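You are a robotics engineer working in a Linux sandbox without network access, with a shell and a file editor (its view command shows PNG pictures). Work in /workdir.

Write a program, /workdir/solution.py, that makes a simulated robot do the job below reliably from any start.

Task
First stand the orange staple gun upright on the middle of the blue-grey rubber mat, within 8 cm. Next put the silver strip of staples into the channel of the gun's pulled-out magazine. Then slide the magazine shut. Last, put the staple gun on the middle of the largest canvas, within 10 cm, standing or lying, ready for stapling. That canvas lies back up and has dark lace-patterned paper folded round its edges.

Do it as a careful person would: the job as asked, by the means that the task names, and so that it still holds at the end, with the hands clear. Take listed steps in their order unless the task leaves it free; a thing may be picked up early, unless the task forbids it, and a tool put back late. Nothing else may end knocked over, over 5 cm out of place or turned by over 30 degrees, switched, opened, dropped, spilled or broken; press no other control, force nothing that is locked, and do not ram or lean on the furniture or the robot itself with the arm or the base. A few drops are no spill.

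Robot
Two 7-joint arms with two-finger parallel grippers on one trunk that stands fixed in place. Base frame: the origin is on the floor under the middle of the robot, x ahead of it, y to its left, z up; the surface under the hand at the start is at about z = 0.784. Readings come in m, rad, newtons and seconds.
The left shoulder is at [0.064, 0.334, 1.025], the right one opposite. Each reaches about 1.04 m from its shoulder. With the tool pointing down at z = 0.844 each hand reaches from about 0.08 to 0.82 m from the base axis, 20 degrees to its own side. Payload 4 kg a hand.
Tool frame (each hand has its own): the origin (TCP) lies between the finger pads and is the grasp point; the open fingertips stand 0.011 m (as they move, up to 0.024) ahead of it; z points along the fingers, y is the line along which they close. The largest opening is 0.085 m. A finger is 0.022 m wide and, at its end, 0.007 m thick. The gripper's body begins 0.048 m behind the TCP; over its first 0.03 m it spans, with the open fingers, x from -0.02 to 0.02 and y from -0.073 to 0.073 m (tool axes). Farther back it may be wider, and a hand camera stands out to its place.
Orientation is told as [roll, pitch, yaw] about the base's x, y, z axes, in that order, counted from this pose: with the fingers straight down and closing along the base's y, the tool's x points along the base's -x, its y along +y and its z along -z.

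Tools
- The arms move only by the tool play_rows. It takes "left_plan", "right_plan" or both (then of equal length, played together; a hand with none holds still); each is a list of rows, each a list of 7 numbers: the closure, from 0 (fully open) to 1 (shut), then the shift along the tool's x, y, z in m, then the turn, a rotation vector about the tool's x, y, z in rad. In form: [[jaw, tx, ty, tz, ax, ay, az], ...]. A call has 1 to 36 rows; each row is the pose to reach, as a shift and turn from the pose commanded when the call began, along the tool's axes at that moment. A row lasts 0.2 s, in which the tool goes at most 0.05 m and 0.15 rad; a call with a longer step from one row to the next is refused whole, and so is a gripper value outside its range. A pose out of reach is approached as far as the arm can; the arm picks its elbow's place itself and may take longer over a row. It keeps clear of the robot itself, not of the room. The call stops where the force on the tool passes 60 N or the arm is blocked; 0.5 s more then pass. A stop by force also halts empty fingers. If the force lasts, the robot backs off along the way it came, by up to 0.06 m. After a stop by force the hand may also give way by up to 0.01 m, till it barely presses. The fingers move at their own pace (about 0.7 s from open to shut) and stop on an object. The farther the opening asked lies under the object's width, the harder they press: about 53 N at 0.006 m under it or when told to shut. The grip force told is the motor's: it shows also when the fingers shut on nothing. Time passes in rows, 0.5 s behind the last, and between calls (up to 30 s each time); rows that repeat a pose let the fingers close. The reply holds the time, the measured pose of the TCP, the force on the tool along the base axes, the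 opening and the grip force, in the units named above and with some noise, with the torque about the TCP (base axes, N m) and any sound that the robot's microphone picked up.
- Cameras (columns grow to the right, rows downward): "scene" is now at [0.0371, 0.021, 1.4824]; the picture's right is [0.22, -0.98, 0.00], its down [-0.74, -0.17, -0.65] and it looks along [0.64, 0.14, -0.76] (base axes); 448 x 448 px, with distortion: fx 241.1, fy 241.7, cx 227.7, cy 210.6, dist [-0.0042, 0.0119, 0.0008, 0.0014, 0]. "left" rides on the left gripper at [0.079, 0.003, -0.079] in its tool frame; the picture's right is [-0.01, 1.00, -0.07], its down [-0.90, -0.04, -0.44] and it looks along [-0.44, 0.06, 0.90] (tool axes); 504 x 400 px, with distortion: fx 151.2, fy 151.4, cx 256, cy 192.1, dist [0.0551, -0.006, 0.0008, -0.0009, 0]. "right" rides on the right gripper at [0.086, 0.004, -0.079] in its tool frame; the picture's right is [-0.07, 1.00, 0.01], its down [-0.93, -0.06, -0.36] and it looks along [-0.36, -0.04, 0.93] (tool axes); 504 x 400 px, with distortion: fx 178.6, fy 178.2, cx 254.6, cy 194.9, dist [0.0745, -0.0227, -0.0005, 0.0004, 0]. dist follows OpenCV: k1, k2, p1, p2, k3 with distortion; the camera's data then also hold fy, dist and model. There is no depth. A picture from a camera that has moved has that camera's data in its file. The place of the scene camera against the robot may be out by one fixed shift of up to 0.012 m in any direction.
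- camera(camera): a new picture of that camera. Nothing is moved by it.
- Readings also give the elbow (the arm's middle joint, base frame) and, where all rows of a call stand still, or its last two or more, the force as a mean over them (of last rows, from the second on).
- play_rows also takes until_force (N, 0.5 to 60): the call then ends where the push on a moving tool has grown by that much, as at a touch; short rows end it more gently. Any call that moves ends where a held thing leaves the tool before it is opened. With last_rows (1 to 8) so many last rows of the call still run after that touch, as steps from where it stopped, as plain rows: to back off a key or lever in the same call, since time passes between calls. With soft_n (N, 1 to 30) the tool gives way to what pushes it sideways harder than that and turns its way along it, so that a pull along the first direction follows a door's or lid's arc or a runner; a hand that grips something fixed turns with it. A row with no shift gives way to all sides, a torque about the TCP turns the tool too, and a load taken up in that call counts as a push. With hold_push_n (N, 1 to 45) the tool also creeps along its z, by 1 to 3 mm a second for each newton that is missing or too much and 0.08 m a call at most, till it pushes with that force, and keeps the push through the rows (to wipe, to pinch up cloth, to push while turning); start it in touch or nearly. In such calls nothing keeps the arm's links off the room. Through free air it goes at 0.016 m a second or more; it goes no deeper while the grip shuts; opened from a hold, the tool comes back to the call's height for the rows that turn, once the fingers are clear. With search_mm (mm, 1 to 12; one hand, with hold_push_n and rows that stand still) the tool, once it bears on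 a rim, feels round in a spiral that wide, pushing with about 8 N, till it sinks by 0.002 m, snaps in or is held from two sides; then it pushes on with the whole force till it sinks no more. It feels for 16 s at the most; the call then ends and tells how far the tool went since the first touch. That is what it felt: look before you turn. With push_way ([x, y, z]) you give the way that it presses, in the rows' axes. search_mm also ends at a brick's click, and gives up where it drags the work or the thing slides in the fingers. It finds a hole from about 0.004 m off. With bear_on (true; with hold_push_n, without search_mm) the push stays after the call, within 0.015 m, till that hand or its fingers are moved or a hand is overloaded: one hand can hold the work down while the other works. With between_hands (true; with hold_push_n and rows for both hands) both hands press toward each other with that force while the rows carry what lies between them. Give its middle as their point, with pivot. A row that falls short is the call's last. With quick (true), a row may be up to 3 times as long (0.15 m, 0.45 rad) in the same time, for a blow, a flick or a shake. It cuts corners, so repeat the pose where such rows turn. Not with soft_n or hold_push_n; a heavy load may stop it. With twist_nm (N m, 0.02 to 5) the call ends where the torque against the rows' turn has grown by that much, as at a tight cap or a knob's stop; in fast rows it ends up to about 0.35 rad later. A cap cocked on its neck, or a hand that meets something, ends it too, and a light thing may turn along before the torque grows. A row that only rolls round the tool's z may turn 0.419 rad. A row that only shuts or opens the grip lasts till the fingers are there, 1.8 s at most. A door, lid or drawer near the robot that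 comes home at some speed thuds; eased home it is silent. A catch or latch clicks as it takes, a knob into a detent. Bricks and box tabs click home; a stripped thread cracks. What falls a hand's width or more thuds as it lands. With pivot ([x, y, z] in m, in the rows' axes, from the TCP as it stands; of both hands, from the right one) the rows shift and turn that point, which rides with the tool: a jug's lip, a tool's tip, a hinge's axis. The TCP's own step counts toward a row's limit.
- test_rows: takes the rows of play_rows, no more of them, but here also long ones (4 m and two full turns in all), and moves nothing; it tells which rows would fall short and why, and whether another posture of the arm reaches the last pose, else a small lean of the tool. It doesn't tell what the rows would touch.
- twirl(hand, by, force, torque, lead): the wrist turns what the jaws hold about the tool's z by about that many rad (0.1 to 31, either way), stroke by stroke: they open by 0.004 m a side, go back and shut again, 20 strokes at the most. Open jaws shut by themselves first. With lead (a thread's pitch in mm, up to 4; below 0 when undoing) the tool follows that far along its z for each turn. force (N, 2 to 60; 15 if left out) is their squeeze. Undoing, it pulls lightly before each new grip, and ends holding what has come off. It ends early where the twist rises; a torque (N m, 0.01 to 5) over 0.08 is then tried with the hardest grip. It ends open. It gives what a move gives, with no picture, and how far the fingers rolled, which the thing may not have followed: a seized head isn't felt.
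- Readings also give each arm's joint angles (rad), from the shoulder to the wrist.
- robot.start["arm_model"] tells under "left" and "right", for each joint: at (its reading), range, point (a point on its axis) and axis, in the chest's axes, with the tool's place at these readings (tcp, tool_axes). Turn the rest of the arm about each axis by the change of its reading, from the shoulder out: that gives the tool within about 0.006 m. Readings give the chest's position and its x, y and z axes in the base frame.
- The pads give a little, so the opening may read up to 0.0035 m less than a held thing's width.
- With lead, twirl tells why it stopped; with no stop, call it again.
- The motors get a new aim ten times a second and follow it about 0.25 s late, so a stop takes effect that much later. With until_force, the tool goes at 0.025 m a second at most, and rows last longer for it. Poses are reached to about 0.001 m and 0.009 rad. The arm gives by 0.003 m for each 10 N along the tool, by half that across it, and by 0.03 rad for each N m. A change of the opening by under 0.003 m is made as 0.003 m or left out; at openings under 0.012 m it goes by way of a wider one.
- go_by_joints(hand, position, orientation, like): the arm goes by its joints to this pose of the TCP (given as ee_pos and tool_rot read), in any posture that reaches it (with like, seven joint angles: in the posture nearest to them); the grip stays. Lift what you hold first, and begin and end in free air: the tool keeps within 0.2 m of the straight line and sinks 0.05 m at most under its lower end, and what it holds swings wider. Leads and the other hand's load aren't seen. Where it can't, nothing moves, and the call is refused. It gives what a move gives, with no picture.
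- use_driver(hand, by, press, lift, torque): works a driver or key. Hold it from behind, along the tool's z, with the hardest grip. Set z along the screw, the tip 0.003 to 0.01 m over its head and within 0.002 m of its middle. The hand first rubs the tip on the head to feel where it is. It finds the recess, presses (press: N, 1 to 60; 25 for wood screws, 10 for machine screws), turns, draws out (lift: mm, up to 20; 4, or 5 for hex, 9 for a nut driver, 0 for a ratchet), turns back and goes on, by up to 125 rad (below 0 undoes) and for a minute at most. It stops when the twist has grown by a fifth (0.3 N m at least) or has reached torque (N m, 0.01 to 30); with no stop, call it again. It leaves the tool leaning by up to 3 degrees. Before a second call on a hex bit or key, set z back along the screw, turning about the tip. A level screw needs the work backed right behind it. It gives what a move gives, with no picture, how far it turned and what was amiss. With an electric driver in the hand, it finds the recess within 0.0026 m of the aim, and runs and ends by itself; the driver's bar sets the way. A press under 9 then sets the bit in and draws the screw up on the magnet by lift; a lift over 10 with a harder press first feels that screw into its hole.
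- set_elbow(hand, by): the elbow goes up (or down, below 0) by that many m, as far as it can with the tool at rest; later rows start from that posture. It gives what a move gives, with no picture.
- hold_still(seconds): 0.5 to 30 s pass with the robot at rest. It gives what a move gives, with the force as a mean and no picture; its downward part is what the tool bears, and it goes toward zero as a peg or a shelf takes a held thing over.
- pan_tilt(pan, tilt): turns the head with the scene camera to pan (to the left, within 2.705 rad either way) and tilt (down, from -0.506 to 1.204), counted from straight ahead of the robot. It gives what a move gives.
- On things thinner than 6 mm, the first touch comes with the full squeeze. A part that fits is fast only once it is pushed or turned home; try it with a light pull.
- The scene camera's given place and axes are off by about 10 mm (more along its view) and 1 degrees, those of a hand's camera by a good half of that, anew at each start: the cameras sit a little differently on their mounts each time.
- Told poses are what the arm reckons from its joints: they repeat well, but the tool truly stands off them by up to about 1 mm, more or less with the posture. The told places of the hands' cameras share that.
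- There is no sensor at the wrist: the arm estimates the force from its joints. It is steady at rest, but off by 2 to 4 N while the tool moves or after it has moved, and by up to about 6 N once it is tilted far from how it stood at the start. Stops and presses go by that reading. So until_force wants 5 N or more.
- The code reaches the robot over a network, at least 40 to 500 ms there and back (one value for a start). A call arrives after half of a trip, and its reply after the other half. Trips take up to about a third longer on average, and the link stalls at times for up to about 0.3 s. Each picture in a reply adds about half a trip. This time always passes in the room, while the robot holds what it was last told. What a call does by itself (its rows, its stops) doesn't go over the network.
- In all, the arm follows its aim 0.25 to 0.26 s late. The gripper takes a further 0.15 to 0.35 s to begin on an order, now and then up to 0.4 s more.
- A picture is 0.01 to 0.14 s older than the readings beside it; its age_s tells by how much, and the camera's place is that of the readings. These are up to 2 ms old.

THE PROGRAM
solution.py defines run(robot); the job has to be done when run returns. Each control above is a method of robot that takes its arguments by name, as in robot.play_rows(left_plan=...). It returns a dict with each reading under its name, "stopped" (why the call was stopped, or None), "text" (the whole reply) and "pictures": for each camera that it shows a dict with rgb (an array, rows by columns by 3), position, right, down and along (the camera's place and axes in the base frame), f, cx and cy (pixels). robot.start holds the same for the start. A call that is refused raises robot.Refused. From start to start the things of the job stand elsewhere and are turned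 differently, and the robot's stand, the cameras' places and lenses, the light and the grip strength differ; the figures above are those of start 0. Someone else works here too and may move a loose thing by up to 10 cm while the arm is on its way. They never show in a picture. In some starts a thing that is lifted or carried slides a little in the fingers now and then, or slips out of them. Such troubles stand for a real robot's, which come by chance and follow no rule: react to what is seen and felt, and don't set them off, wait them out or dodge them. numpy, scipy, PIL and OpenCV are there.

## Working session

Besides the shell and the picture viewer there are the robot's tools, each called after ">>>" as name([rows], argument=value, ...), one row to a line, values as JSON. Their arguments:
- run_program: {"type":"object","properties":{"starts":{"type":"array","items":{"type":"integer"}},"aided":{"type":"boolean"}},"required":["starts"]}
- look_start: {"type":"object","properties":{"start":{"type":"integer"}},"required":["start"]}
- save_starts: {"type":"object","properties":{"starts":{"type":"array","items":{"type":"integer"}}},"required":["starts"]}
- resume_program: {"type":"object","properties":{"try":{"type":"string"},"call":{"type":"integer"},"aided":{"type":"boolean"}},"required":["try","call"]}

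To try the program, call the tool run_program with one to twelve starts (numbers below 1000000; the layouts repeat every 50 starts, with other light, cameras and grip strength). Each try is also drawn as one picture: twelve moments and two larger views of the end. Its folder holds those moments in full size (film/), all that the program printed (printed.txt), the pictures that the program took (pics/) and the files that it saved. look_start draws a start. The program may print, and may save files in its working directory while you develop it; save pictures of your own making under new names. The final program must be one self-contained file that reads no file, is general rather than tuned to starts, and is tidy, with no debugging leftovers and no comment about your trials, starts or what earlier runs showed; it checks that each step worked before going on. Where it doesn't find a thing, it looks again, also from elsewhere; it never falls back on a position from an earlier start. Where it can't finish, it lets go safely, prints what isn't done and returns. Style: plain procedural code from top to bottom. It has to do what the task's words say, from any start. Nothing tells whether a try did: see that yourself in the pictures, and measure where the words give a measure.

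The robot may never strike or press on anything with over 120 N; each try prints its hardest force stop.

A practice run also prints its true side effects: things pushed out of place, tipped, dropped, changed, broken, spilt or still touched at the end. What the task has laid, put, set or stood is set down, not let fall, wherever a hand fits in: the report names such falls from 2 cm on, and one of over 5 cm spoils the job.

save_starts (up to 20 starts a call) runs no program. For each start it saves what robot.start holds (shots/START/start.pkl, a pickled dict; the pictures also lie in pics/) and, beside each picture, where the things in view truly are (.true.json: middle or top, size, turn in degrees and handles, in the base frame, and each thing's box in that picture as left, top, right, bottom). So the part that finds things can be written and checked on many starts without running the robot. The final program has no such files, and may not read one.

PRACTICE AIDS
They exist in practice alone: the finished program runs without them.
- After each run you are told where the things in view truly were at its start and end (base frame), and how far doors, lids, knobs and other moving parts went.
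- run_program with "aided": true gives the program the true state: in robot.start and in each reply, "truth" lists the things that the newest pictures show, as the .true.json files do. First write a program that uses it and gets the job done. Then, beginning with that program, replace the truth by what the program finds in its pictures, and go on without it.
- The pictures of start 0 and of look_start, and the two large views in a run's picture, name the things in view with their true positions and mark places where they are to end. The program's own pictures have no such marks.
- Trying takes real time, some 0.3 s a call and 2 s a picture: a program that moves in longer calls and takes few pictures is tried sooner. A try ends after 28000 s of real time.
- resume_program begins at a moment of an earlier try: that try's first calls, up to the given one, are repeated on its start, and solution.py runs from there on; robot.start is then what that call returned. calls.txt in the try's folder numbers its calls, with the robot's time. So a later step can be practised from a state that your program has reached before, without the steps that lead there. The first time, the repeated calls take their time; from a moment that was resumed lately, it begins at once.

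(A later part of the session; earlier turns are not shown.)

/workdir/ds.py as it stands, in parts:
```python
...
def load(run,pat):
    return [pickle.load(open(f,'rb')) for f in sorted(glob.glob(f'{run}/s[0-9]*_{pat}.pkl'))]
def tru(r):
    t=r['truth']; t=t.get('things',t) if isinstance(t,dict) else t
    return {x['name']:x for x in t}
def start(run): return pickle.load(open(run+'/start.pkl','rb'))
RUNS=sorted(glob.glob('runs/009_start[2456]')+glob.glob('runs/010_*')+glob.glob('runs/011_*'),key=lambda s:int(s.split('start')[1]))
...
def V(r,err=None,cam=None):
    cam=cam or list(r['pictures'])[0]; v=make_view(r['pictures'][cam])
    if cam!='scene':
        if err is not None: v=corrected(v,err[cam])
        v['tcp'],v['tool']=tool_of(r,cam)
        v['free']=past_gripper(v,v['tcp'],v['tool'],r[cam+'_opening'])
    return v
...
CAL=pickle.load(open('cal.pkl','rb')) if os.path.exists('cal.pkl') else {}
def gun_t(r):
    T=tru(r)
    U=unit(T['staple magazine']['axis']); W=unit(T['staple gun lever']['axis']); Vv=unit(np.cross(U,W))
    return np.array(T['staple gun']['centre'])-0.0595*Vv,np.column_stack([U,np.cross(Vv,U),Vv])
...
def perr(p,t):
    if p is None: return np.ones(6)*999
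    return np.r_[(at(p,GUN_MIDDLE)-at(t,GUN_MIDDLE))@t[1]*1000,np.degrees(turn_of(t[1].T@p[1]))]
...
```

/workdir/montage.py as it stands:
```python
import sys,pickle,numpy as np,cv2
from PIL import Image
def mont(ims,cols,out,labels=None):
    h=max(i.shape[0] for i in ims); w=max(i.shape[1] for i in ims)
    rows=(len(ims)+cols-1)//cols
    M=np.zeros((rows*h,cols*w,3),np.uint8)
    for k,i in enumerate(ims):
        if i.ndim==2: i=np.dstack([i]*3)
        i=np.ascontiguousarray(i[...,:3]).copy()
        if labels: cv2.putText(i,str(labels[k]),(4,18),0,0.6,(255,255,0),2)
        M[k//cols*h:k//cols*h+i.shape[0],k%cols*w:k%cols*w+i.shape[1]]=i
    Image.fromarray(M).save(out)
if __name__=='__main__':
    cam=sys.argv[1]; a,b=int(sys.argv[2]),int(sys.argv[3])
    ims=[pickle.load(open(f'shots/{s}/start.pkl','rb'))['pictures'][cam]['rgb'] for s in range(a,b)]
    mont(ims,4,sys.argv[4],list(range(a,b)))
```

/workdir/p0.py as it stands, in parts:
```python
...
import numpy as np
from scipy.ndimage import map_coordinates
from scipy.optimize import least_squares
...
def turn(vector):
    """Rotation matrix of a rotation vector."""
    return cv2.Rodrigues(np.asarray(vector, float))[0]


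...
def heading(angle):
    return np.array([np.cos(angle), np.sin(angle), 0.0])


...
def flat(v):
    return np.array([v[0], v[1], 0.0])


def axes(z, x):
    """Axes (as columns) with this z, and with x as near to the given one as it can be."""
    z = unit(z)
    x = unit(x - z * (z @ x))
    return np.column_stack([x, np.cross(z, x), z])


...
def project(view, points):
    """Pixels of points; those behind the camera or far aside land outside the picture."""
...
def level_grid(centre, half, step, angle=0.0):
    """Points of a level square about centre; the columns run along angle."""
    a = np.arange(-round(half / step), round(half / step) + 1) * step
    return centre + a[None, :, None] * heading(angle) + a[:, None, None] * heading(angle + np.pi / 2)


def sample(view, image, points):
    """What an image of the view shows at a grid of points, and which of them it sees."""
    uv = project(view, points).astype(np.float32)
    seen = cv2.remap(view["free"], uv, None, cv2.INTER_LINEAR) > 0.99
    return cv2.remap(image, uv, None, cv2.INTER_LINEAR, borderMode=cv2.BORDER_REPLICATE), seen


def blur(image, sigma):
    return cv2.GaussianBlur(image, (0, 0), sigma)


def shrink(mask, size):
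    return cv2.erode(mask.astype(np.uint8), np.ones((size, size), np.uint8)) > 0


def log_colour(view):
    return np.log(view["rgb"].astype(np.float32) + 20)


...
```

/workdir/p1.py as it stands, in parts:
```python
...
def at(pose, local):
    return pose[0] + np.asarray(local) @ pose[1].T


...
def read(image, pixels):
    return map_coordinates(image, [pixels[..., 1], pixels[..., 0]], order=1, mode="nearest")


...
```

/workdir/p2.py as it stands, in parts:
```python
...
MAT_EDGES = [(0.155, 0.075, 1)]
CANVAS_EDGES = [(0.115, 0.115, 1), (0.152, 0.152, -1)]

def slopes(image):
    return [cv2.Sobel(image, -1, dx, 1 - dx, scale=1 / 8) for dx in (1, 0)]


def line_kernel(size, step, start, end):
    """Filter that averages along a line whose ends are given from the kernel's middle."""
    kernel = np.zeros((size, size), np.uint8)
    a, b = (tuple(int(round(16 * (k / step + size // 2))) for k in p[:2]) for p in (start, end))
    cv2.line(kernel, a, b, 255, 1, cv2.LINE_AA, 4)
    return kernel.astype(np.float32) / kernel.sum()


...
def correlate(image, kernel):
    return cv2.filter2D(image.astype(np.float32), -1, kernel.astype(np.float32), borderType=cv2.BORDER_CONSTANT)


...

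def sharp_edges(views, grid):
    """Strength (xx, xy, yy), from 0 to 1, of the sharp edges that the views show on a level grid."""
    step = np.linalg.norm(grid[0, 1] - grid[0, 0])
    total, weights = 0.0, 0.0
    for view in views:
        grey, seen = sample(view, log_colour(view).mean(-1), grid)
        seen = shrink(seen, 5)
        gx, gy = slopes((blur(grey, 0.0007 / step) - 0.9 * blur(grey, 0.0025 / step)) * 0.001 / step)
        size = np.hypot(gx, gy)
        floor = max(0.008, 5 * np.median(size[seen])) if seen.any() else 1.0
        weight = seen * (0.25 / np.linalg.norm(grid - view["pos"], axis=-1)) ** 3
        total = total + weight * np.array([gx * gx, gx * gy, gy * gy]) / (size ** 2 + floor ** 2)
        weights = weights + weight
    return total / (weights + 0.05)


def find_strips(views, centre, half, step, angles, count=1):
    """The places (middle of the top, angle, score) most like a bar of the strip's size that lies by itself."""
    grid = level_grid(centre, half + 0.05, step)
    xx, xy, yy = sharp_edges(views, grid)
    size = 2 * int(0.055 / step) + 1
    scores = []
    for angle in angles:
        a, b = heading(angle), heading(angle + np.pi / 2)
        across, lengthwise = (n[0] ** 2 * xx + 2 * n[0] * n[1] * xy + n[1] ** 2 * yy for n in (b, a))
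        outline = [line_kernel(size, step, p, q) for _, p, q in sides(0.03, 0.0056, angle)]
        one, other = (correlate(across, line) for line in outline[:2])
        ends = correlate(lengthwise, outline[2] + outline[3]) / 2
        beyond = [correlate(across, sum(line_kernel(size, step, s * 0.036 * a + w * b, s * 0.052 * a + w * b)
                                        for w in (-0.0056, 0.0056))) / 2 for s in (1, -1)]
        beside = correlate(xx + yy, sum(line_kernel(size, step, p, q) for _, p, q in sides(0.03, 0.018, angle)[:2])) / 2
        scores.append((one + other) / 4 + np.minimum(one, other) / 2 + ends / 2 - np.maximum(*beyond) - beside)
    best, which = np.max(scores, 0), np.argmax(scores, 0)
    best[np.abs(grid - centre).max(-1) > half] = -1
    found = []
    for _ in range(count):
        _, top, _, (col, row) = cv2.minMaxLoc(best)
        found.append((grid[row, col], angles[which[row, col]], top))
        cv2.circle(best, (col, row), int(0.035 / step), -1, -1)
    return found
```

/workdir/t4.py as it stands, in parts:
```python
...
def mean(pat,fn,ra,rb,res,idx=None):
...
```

```bash
cd /workdir && python3 - <<'EOF'
s=open('p2.py').read()
a=s.index("def sharp_edges")
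s=s[:a]+'''def sharp_edges(views, grid):
    """Strength (xx, xy, yy), from 0 to 1, of the sharp edges on a level grid, and where no view sees it."""
    step = np.linalg.norm(grid[0, 1] - grid[0, 0])
    total, weights = 0.0, 0.0
    for view in views:
        grey, seen = sample(view, log_colour(view).mean(-1), grid)
        seen = shrink(seen, 5)
        gx, gy = slopes((blur(grey, 0.0007 / step) - 0.9 * blur(grey, 0.0025 / step)) * 0.001 / step)
        size = np.hypot(gx, gy)
        floor = max(0.008, 5 * np.median(size[seen])) if seen.any() else 1.0
        weight = seen * (0.25 / np.linalg.norm(grid - view["pos"], axis=-1)) ** 3
        total = total + weight * np.array([gx * gx, gx * gy, gy * gy]) / (size ** 2 + floor ** 2)
        weights = weights + weight
    return total / (weights + 0.05), weights == 0


def strip_scores(edges, unseen, step, angle):
    """How much each place looks like a speckled bar of the strip's size that lies by itself at this angle."""
    a, b = heading(angle), heading(angle + np.pi / 2)
    across, lengthwise = (np.tensordot([n[0] ** 2, 2 * n[0] * n[1], n[1] ** 2], edges, 1) for n in (b, a))

    def mean_on(image, *lines):
        kernels = [line_kernel(2 * int(0.055 / step) + 1, 1000 * step, u0 * a + w0 * b, u1 * a + w1 * b)
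                   for u0, w0, u1, w1 in lines]
        return correlate(image, np.mean(kernels, 0))

    flanks = mean_on(across, (-30, 5.6, 30, 5.6), (-30, -5.6, 30, -5.6))
    ends = np.minimum(*(mean_on(lengthwise, (u, -5.6, u, 5.6)) for u in (-30, 30)))
    speckle = mean_on(lengthwise, *((-27, w, 27, w) for w in (-3, 0, 3)))
    streak = mean_on(across, (-27, 0, 27, 0))
    beyond = np.max([mean_on(across + 0.4 * unseen, (u, w, u + 16, w)) for u in (-52, 36) for w in (-5.6, 5.6)], 0)
    beside = mean_on(across + lengthwise, (-30, 18, 30, 18), (-30, -18, 30, -18))
    return 1.45 * flanks + 0.6 * ends + 1.5 * speckle - 0.9 * streak - 1.2 * beyond - 1.5 * beside


def find_strips(views, centre, half, count=1):
    """The likeliest places of the strip about centre, each as (middle of its top, angle, score)."""
    step = 0.0012 if half > 0.1 else 0.0008
    angles = np.radians(np.arange(0, 180, 4 if half > 0.1 else 2))
    grid = level_grid(centre, half + 0.055, step)
    edges, unseen = sharp_edges(views, grid)
    scores = np.array([strip_scores(edges, unseen, step, angle) for angle in angles])
    best = scores.max(0)
    best[np.abs(grid - centre).max(-1) > half] = -1
    found = []
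    for _ in range(count):
        _, top, _, (col, row) = cv2.minMaxLoc(best)
        found.append((grid[row, col], angles[scores[:, row, col].argmax()], top))
        cv2.circle(best, (col, row), int(0.035 / step), -1, -1)
    return found


def along_channel(view, gun, start, end, height, across):
    """Brightness on a level band of the standing gun: the rows run across it, the columns are 1 mm apart."""
    u, w = np.meshgrid(np.arange(start, end, 0.001), across)
    return sample(view, log_colour(view).mean(-1), at(gun, np.stack([u, w, 0 * u + height], -1)))


def centre_on_channel(view, gun, reach, swing):
    """The gun's pose, shifted and swung so that the bright wall tops and the dark cap line up, and a score."""
    step = 0.0001
    across = np.arange(-300, 301) * step
    shifts = np.arange(-reach, reach, step)
    best = (gun, -9.0)
    for angle in np.arange(-swing, swing + 1e-4, 0.004):
        frame = axes(Z, turn(angle * Z) @ gun[1][:, 0])
        pose = at(gun, [0.17, 0, 0]) - 0.17 * frame[:, 0], frame
        grey, seen = along_channel(view, pose, 0.112, 0.186, WALL_TOP, across)
        ridge = gaussian_filter(grey, (4, 1.5)) - gaussian_filter(grey, (15, 1.5))
        walls = (np.tanh(ridge / 0.12) * seen).sum(1) / (seen.sum(1) + 8)
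        grey, seen = along_channel(view, pose, 0.193, 0.202, 0.02, across)
        cap = (np.tanh(gaussian_filter(grey, (5, 1), (1, 0)) / 0.02) * seen).mean(1)
        score = sum(np.interp(shifts + side * 0.0081, across, walls)
                    + 0.5 * side * np.interp(shifts + side * 0.0103, across, cap) for side in (1, -1))
        if score.max() > best[1]:
            best = (pose[0] + shifts[score.argmax()] * frame[:, 1], frame), score.max()
    return best
'''
s=s.replace("CANVAS_EDGES = [(0.115, 0.115, 1), (0.152, 0.152, -1)]","CANVAS_EDGES = [(0.113, 0.113, 1), (0.147, 0.147, -1)]\nWALL_TOP = 0.011")
open('p2.py','w').write(s)
s=open('p0.py').read().replace("import map_coordinates","import gaussian_filter, map_coordinates"); open('p0.py','w').write(s)
EOF
cat > t14.py <<'EOF'
from ds import *
def ang(a,b,m): return (np.degrees(a)-b+m/2)%m-m/2
rng=np.random.default_rng(1)
def hide(v):
    P=np.array([[x,y,z] for x in(-.035,.033) for y in (-.0065,.0065) for z in (.02,.028)])
    cv2.fillConvexPoly(v['free'],cv2.convexHull(np.round(project(v,v['tcp']+P@v['tool'].T)).astype(np.int32)),0)
for run in RUNS:
    T=tru(start(run)); z=CAL[run]['leftz']; o=run[14:]; t=time.time()
    for pat,half in (('L',0.32),('strip1',0.15),('strip[12]',0.03)):
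        rs=load(run,pat)[{'L':0,'strip1':-1}.get(pat,-2):]
        if not rs: continue
        m=tru(rs[-1] if pat!='L' else rs[0]).get('strip of staples',T['strip of staples']); c=np.array([0.5,0.28,z+0.008]) if pat=='L' else flat(m['centre'])+(z+.008)*Z
        F=find_strips([V(r,CAL[run]) for r in rs],c,half,2); p,a,s=F[0]
        o+=' |%s %.0f %.2f/%.2f'%(np.round((p-m['centre'])[:2]*1000),ang(a,m['yaw']+90,180),s,F[1][2])
    if load(run,'gunL2'):
        r=load(run,'gunL2')[0]; t=gun_t(r); g=(t[0]+flat(rng.normal(0,0.002,2)),turn(Z*rng.normal(0,0.02))@t[1])
        g,s=centre_on_channel(V(r,CAL[run]),g,0.012,0.06); lat=lambda g:(at(g,[.15,0,0])-at(t,[.15,0,0]))@t[1][:,1]*1000
        o+='  CH %.1f %.1fdeg (%.2f)'%(lat(g),perr(g,t)[5],s)
        for pat in ('ch1','ch2','ch4'):
            v=V(load(run,pat)[0],CAL[run]); 
            if pat!='ch4': hide(v)
            h,s=centre_on_channel(v,g,0.006,0); o+=' %.1f (%.2f)'%(lat(h)-lat(g),s)
    print(o)
EOF
python3 t14.py
```

```text
1 |[-1.  0.] 0 0.85/0.44 |[1. 0.] 0 1.01/0.35 |[0. 6.] 0 1.07/0.12  CH -0.3 1.1deg (2.02) -0.5 (1.59) -1.1 (1.04) -2.5 (1.95)
2 |[0. 0.] 2 1.15/0.50 |[0. 0.] -2 0.68/0.52 |[-1.  0.] -2 0.87/0.18
3 |[ 0. -0.] -1 0.95/0.30 |[-4. -2.] -1 0.94/0.38 |[-3. -2.] -1 1.23/0.16  CH 1.2 1.7deg (2.07) -0.8 (1.78) -0.8 (0.60) 0.8 (2.01)
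4 |[ 0. -1.] -1 1.21/0.41 |[0. 0.] -1 1.13/0.28 |[1. 0.] -1 1.41/0.26
5 |[0. 4.] -1 0.72/0.35 |[ 0. -1.] -1 0.80/0.52 |[0. 0.] -1 1.01/0.17
6 |[-0. -0.] 0 0.93/0.44 |[0. 0.] 0 0.93/0.55 |[0. 0.] 0 1.01/0.35
7 |[1. 1.] 1 1.04/0.46 |[0. 0.] 1 0.50/0.45 |[5. 0.] -1 0.60/0.20  CH 0.4 1.3deg (1.91) 0.6 (1.28) 0.8 (1.19) 0.5 (1.75)
8 |[1. 2.] -1 0.92/0.54 |[-1.  0.] -1 0.95/0.66 |[-2. -1.] -1 1.18/0.16  CH 0.2 0.9deg (1.98) -0.8 (1.08) -0.1 (0.98) -0.1 (2.16)
9 |[0. 0.] 0 1.03/0.34 |[0. 0.] 0 0.88/0.46 |[-1.  0.] 0 1.01/0.12  CH -0.1 1.5deg (1.85) -1.6 (1.35) -1.0 (0.94) -1.4 (1.83)
10 |[-0. -0.] 1 1.00/0.50 |[-1.  4.] 1 1.04/0.40 |[-1.  3.] 1 1.16/0.36  CH -1.3 1.3deg (2.05) 0.3 (1.18) 1.0 (0.39) 1.0 (2.11)
11 |[1. 1.] -3 0.86/0.52
12 |[ 1. -0.] 1 1.38/0.61 |[0. 0.] 1 1.40/0.38 |[0. 0.] -1 1.33/0.38  CH 0.3 1.4deg (1.87) -0.2 (1.51) 0.7 (0.80) 0.0 (1.91)
13 |[1. 0.] 1 0.92/0.39 |[1. 0.] 1 1.03/0.39 |[0. 0.] -1 1.15/0.31  CH -0.5 0.9deg (1.87) -1.1 (1.34) -0.6 (0.99) -0.4 (1.94)
14 |[ 1. -2.] 0 0.82/0.39 |[1. 0.] 0 0.88/0.49 |[ 1. -1.] 0 1.06/0.18  CH -0.6 1.6deg (2.12) -1.3 (1.48) -1.9 (0.30) -1.9 (2.02)
15 |[1. 0.] 2 0.79/0.36 |[ 0. -1.] 2 0.84/0.37 |[ 0. -1.] 0 1.07/0.13  CH -2.1 1.4deg (2.07) 0.3 (1.72) -1.3 (1.17) -1.1 (1.93)
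16 |[0. 1.] 1 1.06/0.58 |[-1.  1.] 1 1.23/0.58 |[-2.  1.] -1 1.39/0.26  CH -0.3 1.2deg (1.96) -1.2 (1.55) -2.4 (0.78) -1.4 (1.95)
17 |[-7. -1.] 0 1.03/0.37 |[0. 0.] 0 1.10/0.55 |[-1.  1.] 0 1.30/0.38  CH -0.8 1.0deg (2.09) -0.4 (1.69) 0.0 (1.10) -0.9 (2.12)
18 |[-0.  1.] 1 0.94/0.49 |[-1.  0.] 1 1.02/0.44 |[-2.  1.] 1 1.26/0.18  CH 0.7 1.3deg (2.02) -1.2 (1.50) -2.2 (0.72) -1.9 (2.09)
19 |[ 0. -0.] -1 0.93/0.53 |[0. 0.] -1 1.39/0.57 |[1. 0.] -1 1.42/0.27  CH -0.7 1.1deg (2.04) 0.1 (1.21) 0.4 (0.46) 0.1 (2.08)
20 |[2. 0.] 0 0.91/0.29 |[1. 1.] 0 1.30/0.43 |[2. 1.] 0 1.08/0.14  CH -0.4 1.5deg (2.02) -1.1 (1.23) -1.0 (0.72) 0.6 (1.90)
21 |[-1. -0.] 2 0.94/0.38 |[-1.  0.] -2 1.17/0.36 |[-2. -1.] 0 1.23/0.27  CH 1.4 1.5deg (2.06) -1.7 (1.66) -1.0 (0.73) -1.9 (2.12)
22 |[-2.  1.] 1 0.98/0.39 |[0. 0.] 1 1.04/0.46 |[-2.  4.] -1 1.02/0.27  CH -1.0 1.1deg (2.03) -1.8 (1.60) -0.8 (1.22) -1.4 (2.05)
```

```bash
cd /workdir && ls && wc -l *.py && cat p0.py
```

```text
F.npy
cal.pkl
ds.py
mc.py
mk.py
montage.py
mp.py
p0.py
p1.py
p2.py
pics
runs
shots
solution.py
start0
t1.py
t10.py
t11.py
t12.py
t13.py
t14.py
t2.py
t3.py
t4.py
t5.py
t6.py
t7.py
t8.py
t9.py
tr.py
v
vis0.py
x1.py
x2.py
x3.py
x4.py
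x5.py
x6.py
x7.py
xkin.py
xlib.py
   38 ds.py
    6 mc.py
   10 mk.py
   16 montage.py
    6 mp.py
  176 p0.py
  142 p1.py
  132 p2.py
  204 solution.py
   20 t1.py
    7 t10.py
   15 t11.py
   19 t12.py
   25 t13.py
   23 t14.py
   24 t2.py
    9 t3.py
   16 t4.py
   24 t5.py
    7 t6.py
   25 t7.py
   23 t8.py
   29 t9.py
   12 tr.py
   23 vis0.py
   24 x1.py
   47 x2.py
   41 x3.py
   15 x4.py
   34 x5.py
  101 x6.py
  117 x7.py
   34 xkin.py
   53 xlib.py
 1497 total
import cv2
import numpy as np
from scipy.ndimage import gaussian_filter, map_coordinates
from scipy.optimize import least_squares
from scipy.spatial.transform import Rotation

X, Y, Z = np.eye(3)
DOWN = np.diag([-1.0, 1.0, -1.0])


# ---------------------------------------------------------------- geometry

def unit(v):
    return np.asarray(v, float) / np.linalg.norm(v)


def turn(vector):
    """Rotation matrix of a rotation vector."""
    return cv2.Rodrigues(np.asarray(vector, float))[0]


def turn_of(matrix):
    return Rotation.from_matrix(matrix).as_rotvec()


def heading(angle):
    return np.array([np.cos(angle), np.sin(angle), 0.0])


def azimuth(v):
    return np.arctan2(v[1], v[0])


def flat(v):
    return np.array([v[0], v[1], 0.0])


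def axes(z, x):
    """Axes (as columns) with this z, and with x as near to the given one as it can be."""
    z = unit(z)
    x = unit(x - z * (z @ x))
    return np.column_stack([x, np.cross(z, x), z])


# ---------------------------------------------------------------- pictures

def corrected(view, error):
    """The view with its camera shifted and turned by error, in the camera's own axes."""
    return dict(view, pos=view["pos"] + error[:3] @ view["R"], R=turn(error[3:]) @ view["R"])


def project(view, points):
    """Pixels of points; those behind the camera or far aside land outside the picture."""
    q = (points - view["pos"]) @ view["R"].T
    x, y = (q[..., i] / np.maximum(q[..., 2], 1e-3) for i in (0, 1))
    k1, k2, p1, p2, k3 = view["dist"]
    r2 = np.minimum(x * x + y * y, view["rim"])
    gain = 1 + k1 * r2 + k2 * r2 ** 2 + k3 * r2 ** 3 + np.clip(2 * (p1 * y + p2 * x), -0.02, 0.02)
    return np.stack([x * gain + p2 * r2, y * gain + p1 * r2], -1) * view["f"] + view["c"]


def rays(view, pixels):
    seen = (pixels - view["c"]) / view["f"]
    k1, k2, p1, p2, k3 = view["dist"]
    q = seen
    for _ in range(8):
        r2 = np.minimum((q * q).sum(-1, keepdims=True), view["rim"])
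        gain = 1 + k1 * r2 + k2 * r2 ** 2 + k3 * r2 ** 3 + 2 * (q @ [[p2], [p1]])
        q = (seen - r2 * [p2, p1]) / gain
    return q @ view["R"][:2] + view["R"][2]


def on_level(view, pixels, height):
    d = rays(view, pixels)
    return view["pos"] + d * (height - view["pos"][2]) / np.minimum(d[..., 2:], -1e-3)


def make_view(picture):
    height, width = picture["rgb"].shape[:2]
    f = np.array([picture["f"], picture.get("fy", picture["f"])])
    return {"rgb": np.ascontiguousarray(picture["rgb"], np.uint8), "pos": np.array(picture["position"], float),
            "R": np.array([picture["right"], picture["down"], picture["along"]], float),
            "f": f, "c": np.array([picture["cx"], picture["cy"]]), "dist": picture.get("dist", [0] * 5),
            "rim": 0.27 * (height ** 2 + width ** 2) / f[0] ** 2, "free": np.ones((height, width), np.float32)}


def past_gripper(view, tcp, tool, opening):
    """Mask of the pixels of a hand's picture that its own gripper leaves free."""
    height, width = view["free"].shape
    d = rays(view, np.stack(np.meshgrid(np.arange(0.5, width, 2), np.arange(0.5, height, 2)), -1)) @ tool
    eye = (view["pos"] - tcp) @ tool
    tip = 0.027 - 0.013 * (opening / 0.085) ** 2
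    hidden = np.zeros(d.shape[:2], bool)
    for x, ahead in ((-0.013, tip), (0.0, tip), (0.014, tip), (0.022, tip - 0.04)):
        p = eye + d * (x - eye[0]) / np.minimum(d[..., :1], -1e-3)
        out = np.abs(p[..., 1]) - opening / 2
        hidden |= (out > -0.001) & (p[..., 2] < np.minimum(ahead, tip - 1.5 * (out - 0.012))) | (p[..., 2] < -0.045)
    return cv2.resize((~hidden).astype(np.float32), (width, height), interpolation=cv2.INTER_NEAREST)


def level_grid(centre, half, step, angle=0.0):
    """Points of a level square about centre; the columns run along angle."""
    a = np.arange(-round(half / step), round(half / step) + 1) * step
    return centre + a[None, :, None] * heading(angle) + a[:, None, None] * heading(angle + np.pi / 2)


def sample(view, image, points):
    """What an image of the view shows at a grid of points, and which of them it sees."""
    uv = project(view, points).astype(np.float32)
    seen = cv2.remap(view["free"], uv, None, cv2.INTER_LINEAR) > 0.99
    return cv2.remap(image, uv, None, cv2.INTER_LINEAR, borderMode=cv2.BORDER_REPLICATE), seen


def blur(image, sigma):
    return cv2.GaussianBlur(image, (0, 0), sigma)


def shrink(mask, size):
    return cv2.erode(mask.astype(np.uint8), np.ones((size, size), np.uint8)) > 0


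def log_colour(view):
    return np.log(view["rgb"].astype(np.float32) + 20)


# ---------------------------------------------------------------- camera calibration

def table_matches(views, height):
    """Pixel pairs of patches of the table top that two of the views both show."""
    centre = flat(np.mean([on_level(v, v["c"] - [0, 50], height) for v in views], 0)) + height * Z
    step, half, reach = 0.0015, 14, 20
    grid = level_grid(centre, 0.33, step)
    maps = []
    for view in views:
        grey, seen = sample(view, blur(log_colour(view).mean(-1), 0.6), grid)
        seen &= np.linalg.norm(grid - view["pos"], axis=-1) < 1.9 * (view["pos"][2] - height)
        maps.append((np.tanh((blur(grey, 1.0) - blur(grey, 3.5)) / 0.03), shrink(seen, 2 * half + 7)))
    places = range(half + reach, len(grid) - half - reach, 16)
    matches = []
    for i, (a, seen_a) in enumerate(maps):
        for j, (b, seen_b) in enumerate(maps[:i]):
            pairs = []
            for r, c in [(r, c) for r in places for c in places if seen_a[r, c] and seen_b[r, c]]:
                n = half + reach
                score = cv2.matchTemplate(b[r - n:r + n + 1, c - n:c + n + 1],
                                          a[r - half:r + half + 1, c - half:c + half + 1], cv2.TM_CCOEFF_NORMED)
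                _, best, _, (x, y) = cv2.minMaxLoc(score)
                if best < 0.5 or min(x, y) < 1 or max(x, y) >= 2 * reach:
                    continue
                peak = [k - reach + (s[2] - s[0]) / (4 * s[1] - 2 * s[0] - 2 * s[2] + 1e-9)
                        for k, s in ((x, score[y, x - 1:x + 2]), (y, score[y - 1:y + 2, x]))]
                if cv2.circle(score, (x, y), 4, 0, -1).max() < best - 0.1:
                    pairs.append([grid[r, c], grid[r, c] + step * flat(peak)])
            if pairs:
                pairs = np.array(pairs)
                matches.append((i, j, project(views[i], pairs[:, 0]), project(views[j], pairs[:, 1])))
    return matches


def calibrate(views, height):
    """How a hand's camera truly sits, the table's height, and how many patches agree on that."""
    def misfit(x):
        fixed = [corrected(v, x[:6]) for v in views]
        return np.concatenate([(on_level(fixed[i], a, x[6]) - on_level(fixed[j], b, x[6]))[:, :2]
                               for i, j, a, b in matches])

    x = np.r_[np.zeros(6), height]
    for scales in ((0.01, 0.005, 0.003, 0.002, 0.001), (0.002, 0.001, 0.001, 0.0007)):
        matches = table_matches([corrected(v, x[:6]) for v in views], x[6])
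        if not matches:
            return np.zeros(6), height, 0
        for scale in scales:
            weight = 1 / (1 + (misfit(x) ** 2).sum(1, keepdims=True) / scale ** 2) / scale
            x = least_squares(lambda x: np.r_[(misfit(x) * weight).ravel(), x[:3] / 0.005, x[3:6] / 0.008],
                              x, x_scale=0.01, max_nfev=4).x
    return x[:6], x[6], int((np.linalg.norm(misfit(x), axis=1) < 0.001).sum())
```

```bash
cd /workdir && cat p1.py p2.py
```

```text
# ---------------------------------------------------------------- finding the gun
# A gun pose is (origin, frame): the middle of its sole, and as columns the directions
# to its rear, to its side and to its top. Outlines are (rearward, upward, half thickness).

BODY = np.array([(-65, 17, 13), (93, 17, 13), (94, 36, 13), (86, 51, 13), (70, 68, 11.5), (50, 82, 10), (25, 97, 8),
                 (0, 108.5, 7), (-23, 115, 7), (-59, 117, 10), (-72, 116, 11), (-86, 109, 11), (-94, 59, 13.5),
                 (-73, 54.5, 13.5)]) / 1000
HOLE = np.array([(-52, 58, 13), (-40, 47, 13), (53, 46.5, 13), (50, 54, 9), (41, 61, 10), (19, 74, 11), (-2, 83, 10),
                 (-15, 87, 9), (-40, 88, 10), (-48, 83, 13)]) / 1000
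LEVER = np.array([(-57, 117, 10), (-34, 135, 10), (8, 146, 10), (63, 151, 10), (97, 146, 10), (92, 131, 10),
                  (60, 134, 10), (10, 128, 10), (-25, 115, 10)]) / 1000
NOSE = np.array([(-92, 2, 12), (-62, 2, 12), (-72, 53, 12), (-94, 57, 12)]) / 1000
HEAD = BODY[-5:]
GUN_MIDDLE = np.array([0.0, 0.0, 0.0595])


def at(pose, local):
    return pose[0] + np.asarray(local) @ pose[1].T


def faces(outline):
    return np.array([outline[:, [0, 2, 1]] * [1, side, 1] for side in (1, -1)])


def prism(view, pose, outlines):
    """Mask of a slab of the gun whose faces have these outlines."""
    mask = np.zeros(view["free"].shape, np.uint8)
    rings = [np.round(np.clip(project(view, at(pose, faces(o))), -3000, 3000) * 8).astype(np.int32) for o in outlines]
    for side in (0, 1):
        cv2.fillPoly(mask, [ring[side] for ring in rings], 1, shift=3)
    for a, b in rings:
        for quad in np.stack([a, np.roll(a, 1, 0), np.roll(b, 1, 0), b], 1):
            cv2.fillPoly(mask, [quad], 1, shift=3)
    return mask > 0


def signed_distance(mask):
    inside, outside = (cv2.distanceTransform(m.astype(np.uint8), cv2.DIST_L2, 5) for m in (mask, ~mask))
    return np.clip(np.where(mask, 0.5 - inside, outside - 0.5), -300, 300)


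def read(image, pixels):
    return map_coordinates(image, [pixels[..., 1], pixels[..., 0]], order=1, mode="nearest")


def mark_orange(view):
    """Adds the orange patches of the picture to the view."""
    rgb = blur(view["rgb"].astype(np.float32), 0.7)
    red, green = rgb[..., 0] + 10, rgb[..., 1] + 10
    cast = np.clip(np.median(red / green), 0.8, 1.2)
    excess = red - np.minimum(green * cast, 265)
    share = excess / red
    near, about = (cv2.dilate(excess, np.ones((n, n))) for n in (5, 41))
    mask = (share > 0.14) & (excess > 0.4 * about) | (red > 230) & (red - green > 30) & (excess > 20)
    mask = mask & (excess > 0.45 * near) | (share > 0.5) & (excess > 30) & (excess > 0.25 * about)
    _, labels = cv2.connectedComponents(mask.astype(np.uint8), connectivity=4)
    strong = np.bincount(labels.ravel(), ((share > 0.36) & (excess > 45) & mask).ravel())
    view["patches"] = labels * (strong > 3 + 0.03 * np.bincount(labels.ravel()))[labels]
    view["orange"] = view["patches"] > 0
    view["to_orange"] = blur(signed_distance(view["orange"]), 0.8)
    view["clear"] = (view["free"] > 0) & ((rgb[..., 0] < 240) | view["orange"])


def gun_shape(view, pose):
    """Where the gun would show orange."""
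    shape = prism(view, pose, [BODY, HOLE])
    eye = (view["pos"] - pose[0]) @ pose[1]
    if eye[2] > 0.12:
        shape &= ~prism(view, pose, [LEVER])
    if eye[0] < -0.095:
        shape = shape & ~prism(view, pose, [NOSE]) | prism(view, pose, [HEAD])
    return shape


def gun_match(view, pose):
    """Overlap, 0 to 1, of the gun in this pose with the orange patches that it touches."""
    shape, clear = gun_shape(view, pose), view["clear"]
    touched = np.bincount(view["patches"][shape], minlength=view["patches"].max() + 1) > 0
    orange = touched[view["patches"]] & view["orange"]
    return np.count_nonzero(shape & orange & clear) / (np.count_nonzero((shape | orange) & clear) + 20)


def fit_gun(view, guess, leeway, pivot=GUN_MIDDLE):
    """Fits the gun's silhouette. leeway: how far it may shift along, and turn about, its own axes."""
    rings = [ring for outline in (BODY, HOLE) for ring in faces(outline)]
    rim = np.concatenate([np.linspace(a, b, int(np.linalg.norm(a - b) / 0.004) + 1, endpoint=False)
                          for ring in rings for a, b in zip(ring, np.roll(ring, 1, 0))]
                         + [faces(BODY)[0] * [1, k, 1] for k in np.linspace(-0.7, 0.7, 7)])
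    inner = np.pad(shrink(view["clear"], 5)[3:-3, 3:-3], 3).astype(np.float32)

    def pose(x):
        frame = guess[1] @ turn(x[3:])
        return at(guess, pivot + x[:3]) - frame @ pivot, frame

    def misfit(change):
        gaps = read(view["to_orange"], project(view, at(pose(x + change), rim[used])))
        return np.r_[weight * gaps, (x + change) / leeway]

    x = np.zeros(6)
    for scale in (30, 15, 8, 4, 2, 1.5, 1.5):
        cover = cv2.blur(gun_shape(view, pose(x)).astype(np.float32), (3, 3))
        pixels = project(view, at(pose(x), rim))
        used = (np.abs(read(cover, pixels) - 0.55) < 0.38) & (read(inner, pixels) > 0.9)
        if used.sum() < 10:
            break
        weight = 0.5 / np.sqrt(scale) / np.hypot(1, (read(view["to_orange"], pixels[used]) / scale) ** 2)
        x = x + least_squares(misfit, np.zeros(6), x_scale=[0.01] * 3 + [0.1] * 3, max_nfev=6).x
    return pose(x), gun_match(view, pose(x))


def stands(pose):
    return pose[1][2, 2] > 0.9


def fit_resting_gun(view, guess):
    standing, lying = [0.05, 0.05, 0.002, 0.01, 0.01, 0.3], [0.05, 0.004, 0.05, 0.05, 0.5, 0.04]
    return fit_gun(view, guess, standing if stands(guess) else lying)


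def search_gun(view, table):
    """The gun as it lies or stands in a picture from above, and how well that matches."""
    sizes = np.bincount(view["patches"].ravel())
    guesses = []
    for label in 1 + np.argsort(-sizes[1:])[:4]:
        if sizes[label] < 60:
            break
        pixels = np.argwhere(view["patches"] == label)[::3, ::-1]
        area = np.maximum(-rays(view, pixels)[:, 2], 0.3) ** -3.0
        for side in (1, -1, 0):
            if side:
                middle = np.average(on_level(view, pixels, table + 0.016), 0, area)
            else:
                middle = on_level(view, pixels.mean(0), table + 0.063)
            for angle in np.radians(np.arange(0, 360, 20)):
                frame = axes(side * np.cross(heading(angle), Z) if side else Z, heading(angle))
                pose = middle - frame @ [-0.01, 0, 0.058], frame
                guesses.append((gun_match(view, pose), side, pose))
    guesses.sort(key=lambda g: -g[0])
    fits = [fit_resting_gun(view, g[2]) for side in (1, -1, 0) for g in [g for g in guesses if g[1] == side][:3]]
    return max(fits, key=lambda fit: fit[1], default=(None, 0.0))


# ---------------------------------------------------------------- finding the mat, the canvas and the strip

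MAT_EDGES = [(0.155, 0.075, 1)]
CANVAS_EDGES = [(0.113, 0.113, 1), (0.147, 0.147, -1)]
WALL_TOP = 0.011


def slopes(image):
    return [cv2.Sobel(image, -1, dx, 1 - dx, scale=1 / 8) for dx in (1, 0)]


def line_kernel(size, step, start, end):
    """Filter that averages along a line whose ends are given from the kernel's middle."""
    kernel = np.zeros((size, size), np.uint8)
    a, b = (tuple(int(round(16 * (k / step + size // 2))) for k in p[:2]) for p in (start, end))
    cv2.line(kernel, a, b, 255, 1, cv2.LINE_AA, 4)
    return kernel.astype(np.float32) / kernel.sum()


def sides(half_length, half_width, angle):
    """(outward normal, start, end) of a rectangle's sides about its middle, the long ones first."""
    a, b = heading(angle), heading(angle + np.pi / 2)
    return [(s * n, s * n * out - along, s * n * out + along)
            for n, out, along in ((b, half_width, a * half_length), (a, half_length, b * half_width)) for s in (1, -1)]


def correlate(image, kernel):
    return cv2.filter2D(image.astype(np.float32), -1, kernel.astype(np.float32), borderType=cv2.BORDER_CONSTANT)


def find_rectangle(views, centre, half, edges, blue):
    """Best place for nested rectangles across whose edges the colour gets warmer (1) or cooler (-1) outward."""
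    step = 0.004
    grid = level_grid(centre, half, step)
    total, count = 0.0, 0.0
    for view in views:
        colour = blur(log_colour(view), 1.0)
        warmth, seen = sample(view, colour[..., 0] - blue * colour[..., 2], grid)
        slope, seen = np.array(slopes(blur(warmth, 1.2))), shrink(seen, 5)
        total = total + seen * slope / np.hypot(np.linalg.norm(slope, axis=0), 0.015)
        count = count + seen
    field = total / np.maximum(count, 1)
    size = 2 * int(max(np.hypot(a, b) for a, b, _ in edges) / step) + 5
    best = (None, 0.0, -1.0)
    for angle in np.radians(np.arange(0, 90 if edges[0][0] == edges[0][1] else 180, 2)):
        lines = [(sign * n, np.linalg.norm(p - q), line_kernel(size, step, p, q))
                 for a, b, sign in edges for n, p, q in sides(a, b, angle)]
        score = sum(correlate(field[k], sum(n[k] * length * line for n, length, line in lines)) for k in (0, 1))
        _, top, _, (col, row) = cv2.minMaxLoc(score / sum(line[1] for line in lines))
        best = max(best, (grid[row, col], angle, top), key=lambda found: found[2])
    return best


def sharp_edges(views, grid):
    """Strength (xx, xy, yy), from 0 to 1, of the sharp edges on a level grid, and where no view sees it."""
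    step = np.linalg.norm(grid[0, 1] - grid[0, 0])
    total, weights = 0.0, 0.0
    for view in views:
        grey, seen = sample(view, log_colour(view).mean(-1), grid)
        seen = shrink(seen, 5)
        gx, gy = slopes((blur(grey, 0.0007 / step) - 0.9 * blur(grey, 0.0025 / step)) * 0.001 / step)
        size = np.hypot(gx, gy)
        floor = max(0.008, 5 * np.median(size[seen])) if seen.any() else 1.0
        weight = seen * (0.25 / np.linalg.norm(grid - view["pos"], axis=-1)) ** 3
        total = total + weight * np.array([gx * gx, gx * gy, gy * gy]) / (size ** 2 + floor ** 2)
        weights = weights + weight
    return total / (weights + 0.05), weights == 0


def strip_scores(edges, unseen, step, angle):
    """How much each place looks like a speckled bar of the strip's size that lies by itself at this angle."""
    a, b = heading(angle), heading(angle + np.pi / 2)
    across, lengthwise = (np.tensordot([n[0] ** 2, 2 * n[0] * n[1], n[1] ** 2], edges, 1) for n in (b, a))

    def mean_on(image, *lines):
        kernels = [line_kernel(2 * int(0.055 / step) + 1, 1000 * step, u0 * a + w0 * b, u1 * a + w1 * b)
                   for u0, w0, u1, w1 in lines]
        return correlate(image, np.mean(kernels, 0))

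    flanks = mean_on(across, (-30, 5.6, 30, 5.6), (-30, -5.6, 30, -5.6))
    ends = np.minimum(*(mean_on(lengthwise, (u, -5.6, u, 5.6)) for u in (-30, 30)))
    speckle = mean_on(lengthwise, *((-27, w, 27, w) for w in (-3, 0, 3)))
    streak = mean_on(across, (-27, 0, 27, 0))
    beyond = np.max([mean_on(across + 0.4 * unseen, (u, w, u + 16, w)) for u in (-52, 36) for w in (-5.6, 5.6)], 0)
    beside = mean_on(across + lengthwise, (-30, 18, 30, 18), (-30, -18, 30, -18))
    return 1.45 * flanks + 0.6 * ends + 1.5 * speckle - 0.9 * streak - 1.2 * beyond - 1.5 * beside


def find_strips(views, centre, half, count=1):
    """The likeliest places of the strip about centre, each as (middle of its top, angle, score)."""
    step = 0.0012 if half > 0.1 else 0.0008
    angles = np.radians(np.arange(0, 180, 4 if half > 0.1 else 2))
    grid = level_grid(centre, half + 0.055, step)
    edges, unseen = sharp_edges(views, grid)
    scores = np.array([strip_scores(edges, unseen, step, angle) for angle in angles])
    best = scores.max(0)
    best[np.abs(grid - centre).max(-1) > half] = -1
    found = []
    for _ in range(count):
        _, top, _, (col, row) = cv2.minMaxLoc(best)
        found.append((grid[row, col], angles[scores[:, row, col].argmax()], top))
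        cv2.circle(best, (col, row), int(0.035 / step), -1, -1)
    return found


def along_channel(view, gun, start, end, height, across):
    """Brightness on a level band of the standing gun: the rows run across it, the columns are 1 mm apart."""
    u, w = np.meshgrid(np.arange(start, end, 0.001), across)
    return sample(view, log_colour(view).mean(-1), at(gun, np.stack([u, w, 0 * u + height], -1)))


def centre_on_channel(view, gun, reach, swing):
    """The gun's pose, shifted and swung so that the bright wall tops and the dark cap line up, and a score."""
    step = 0.0001
    across = np.arange(-300, 301) * step
    shifts = np.arange(-reach, reach, step)
    best = (gun, -9.0)
    for angle in np.arange(-swing, swing + 1e-4, 0.004):
        frame = axes(Z, turn(angle * Z) @ gun[1][:, 0])
        pose = at(gun, [0.17, 0, 0]) - 0.17 * frame[:, 0], frame
        grey, seen = along_channel(view, pose, 0.112, 0.186, WALL_TOP, across)
        ridge = gaussian_filter(grey, (4, 1.5)) - gaussian_filter(grey, (15, 1.5))
        walls = (np.tanh(ridge / 0.12) * seen).sum(1) / (seen.sum(1) + 8)
        grey, seen = along_channel(view, pose, 0.193, 0.202, 0.02, across)
        cap = (np.tanh(gaussian_filter(grey, (5, 1), (1, 0)) / 0.02) * seen).mean(1)
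        score = sum(np.interp(shifts + side * 0.0081, across, walls)
                    + 0.5 * side * np.interp(shifts + side * 0.0103, across, cap) for side in (1, -1))
        if score.max() > best[1]:
            best = (pose[0] + shifts[score.argmax()] * frame[:, 1], frame), score.max()
    return best
```

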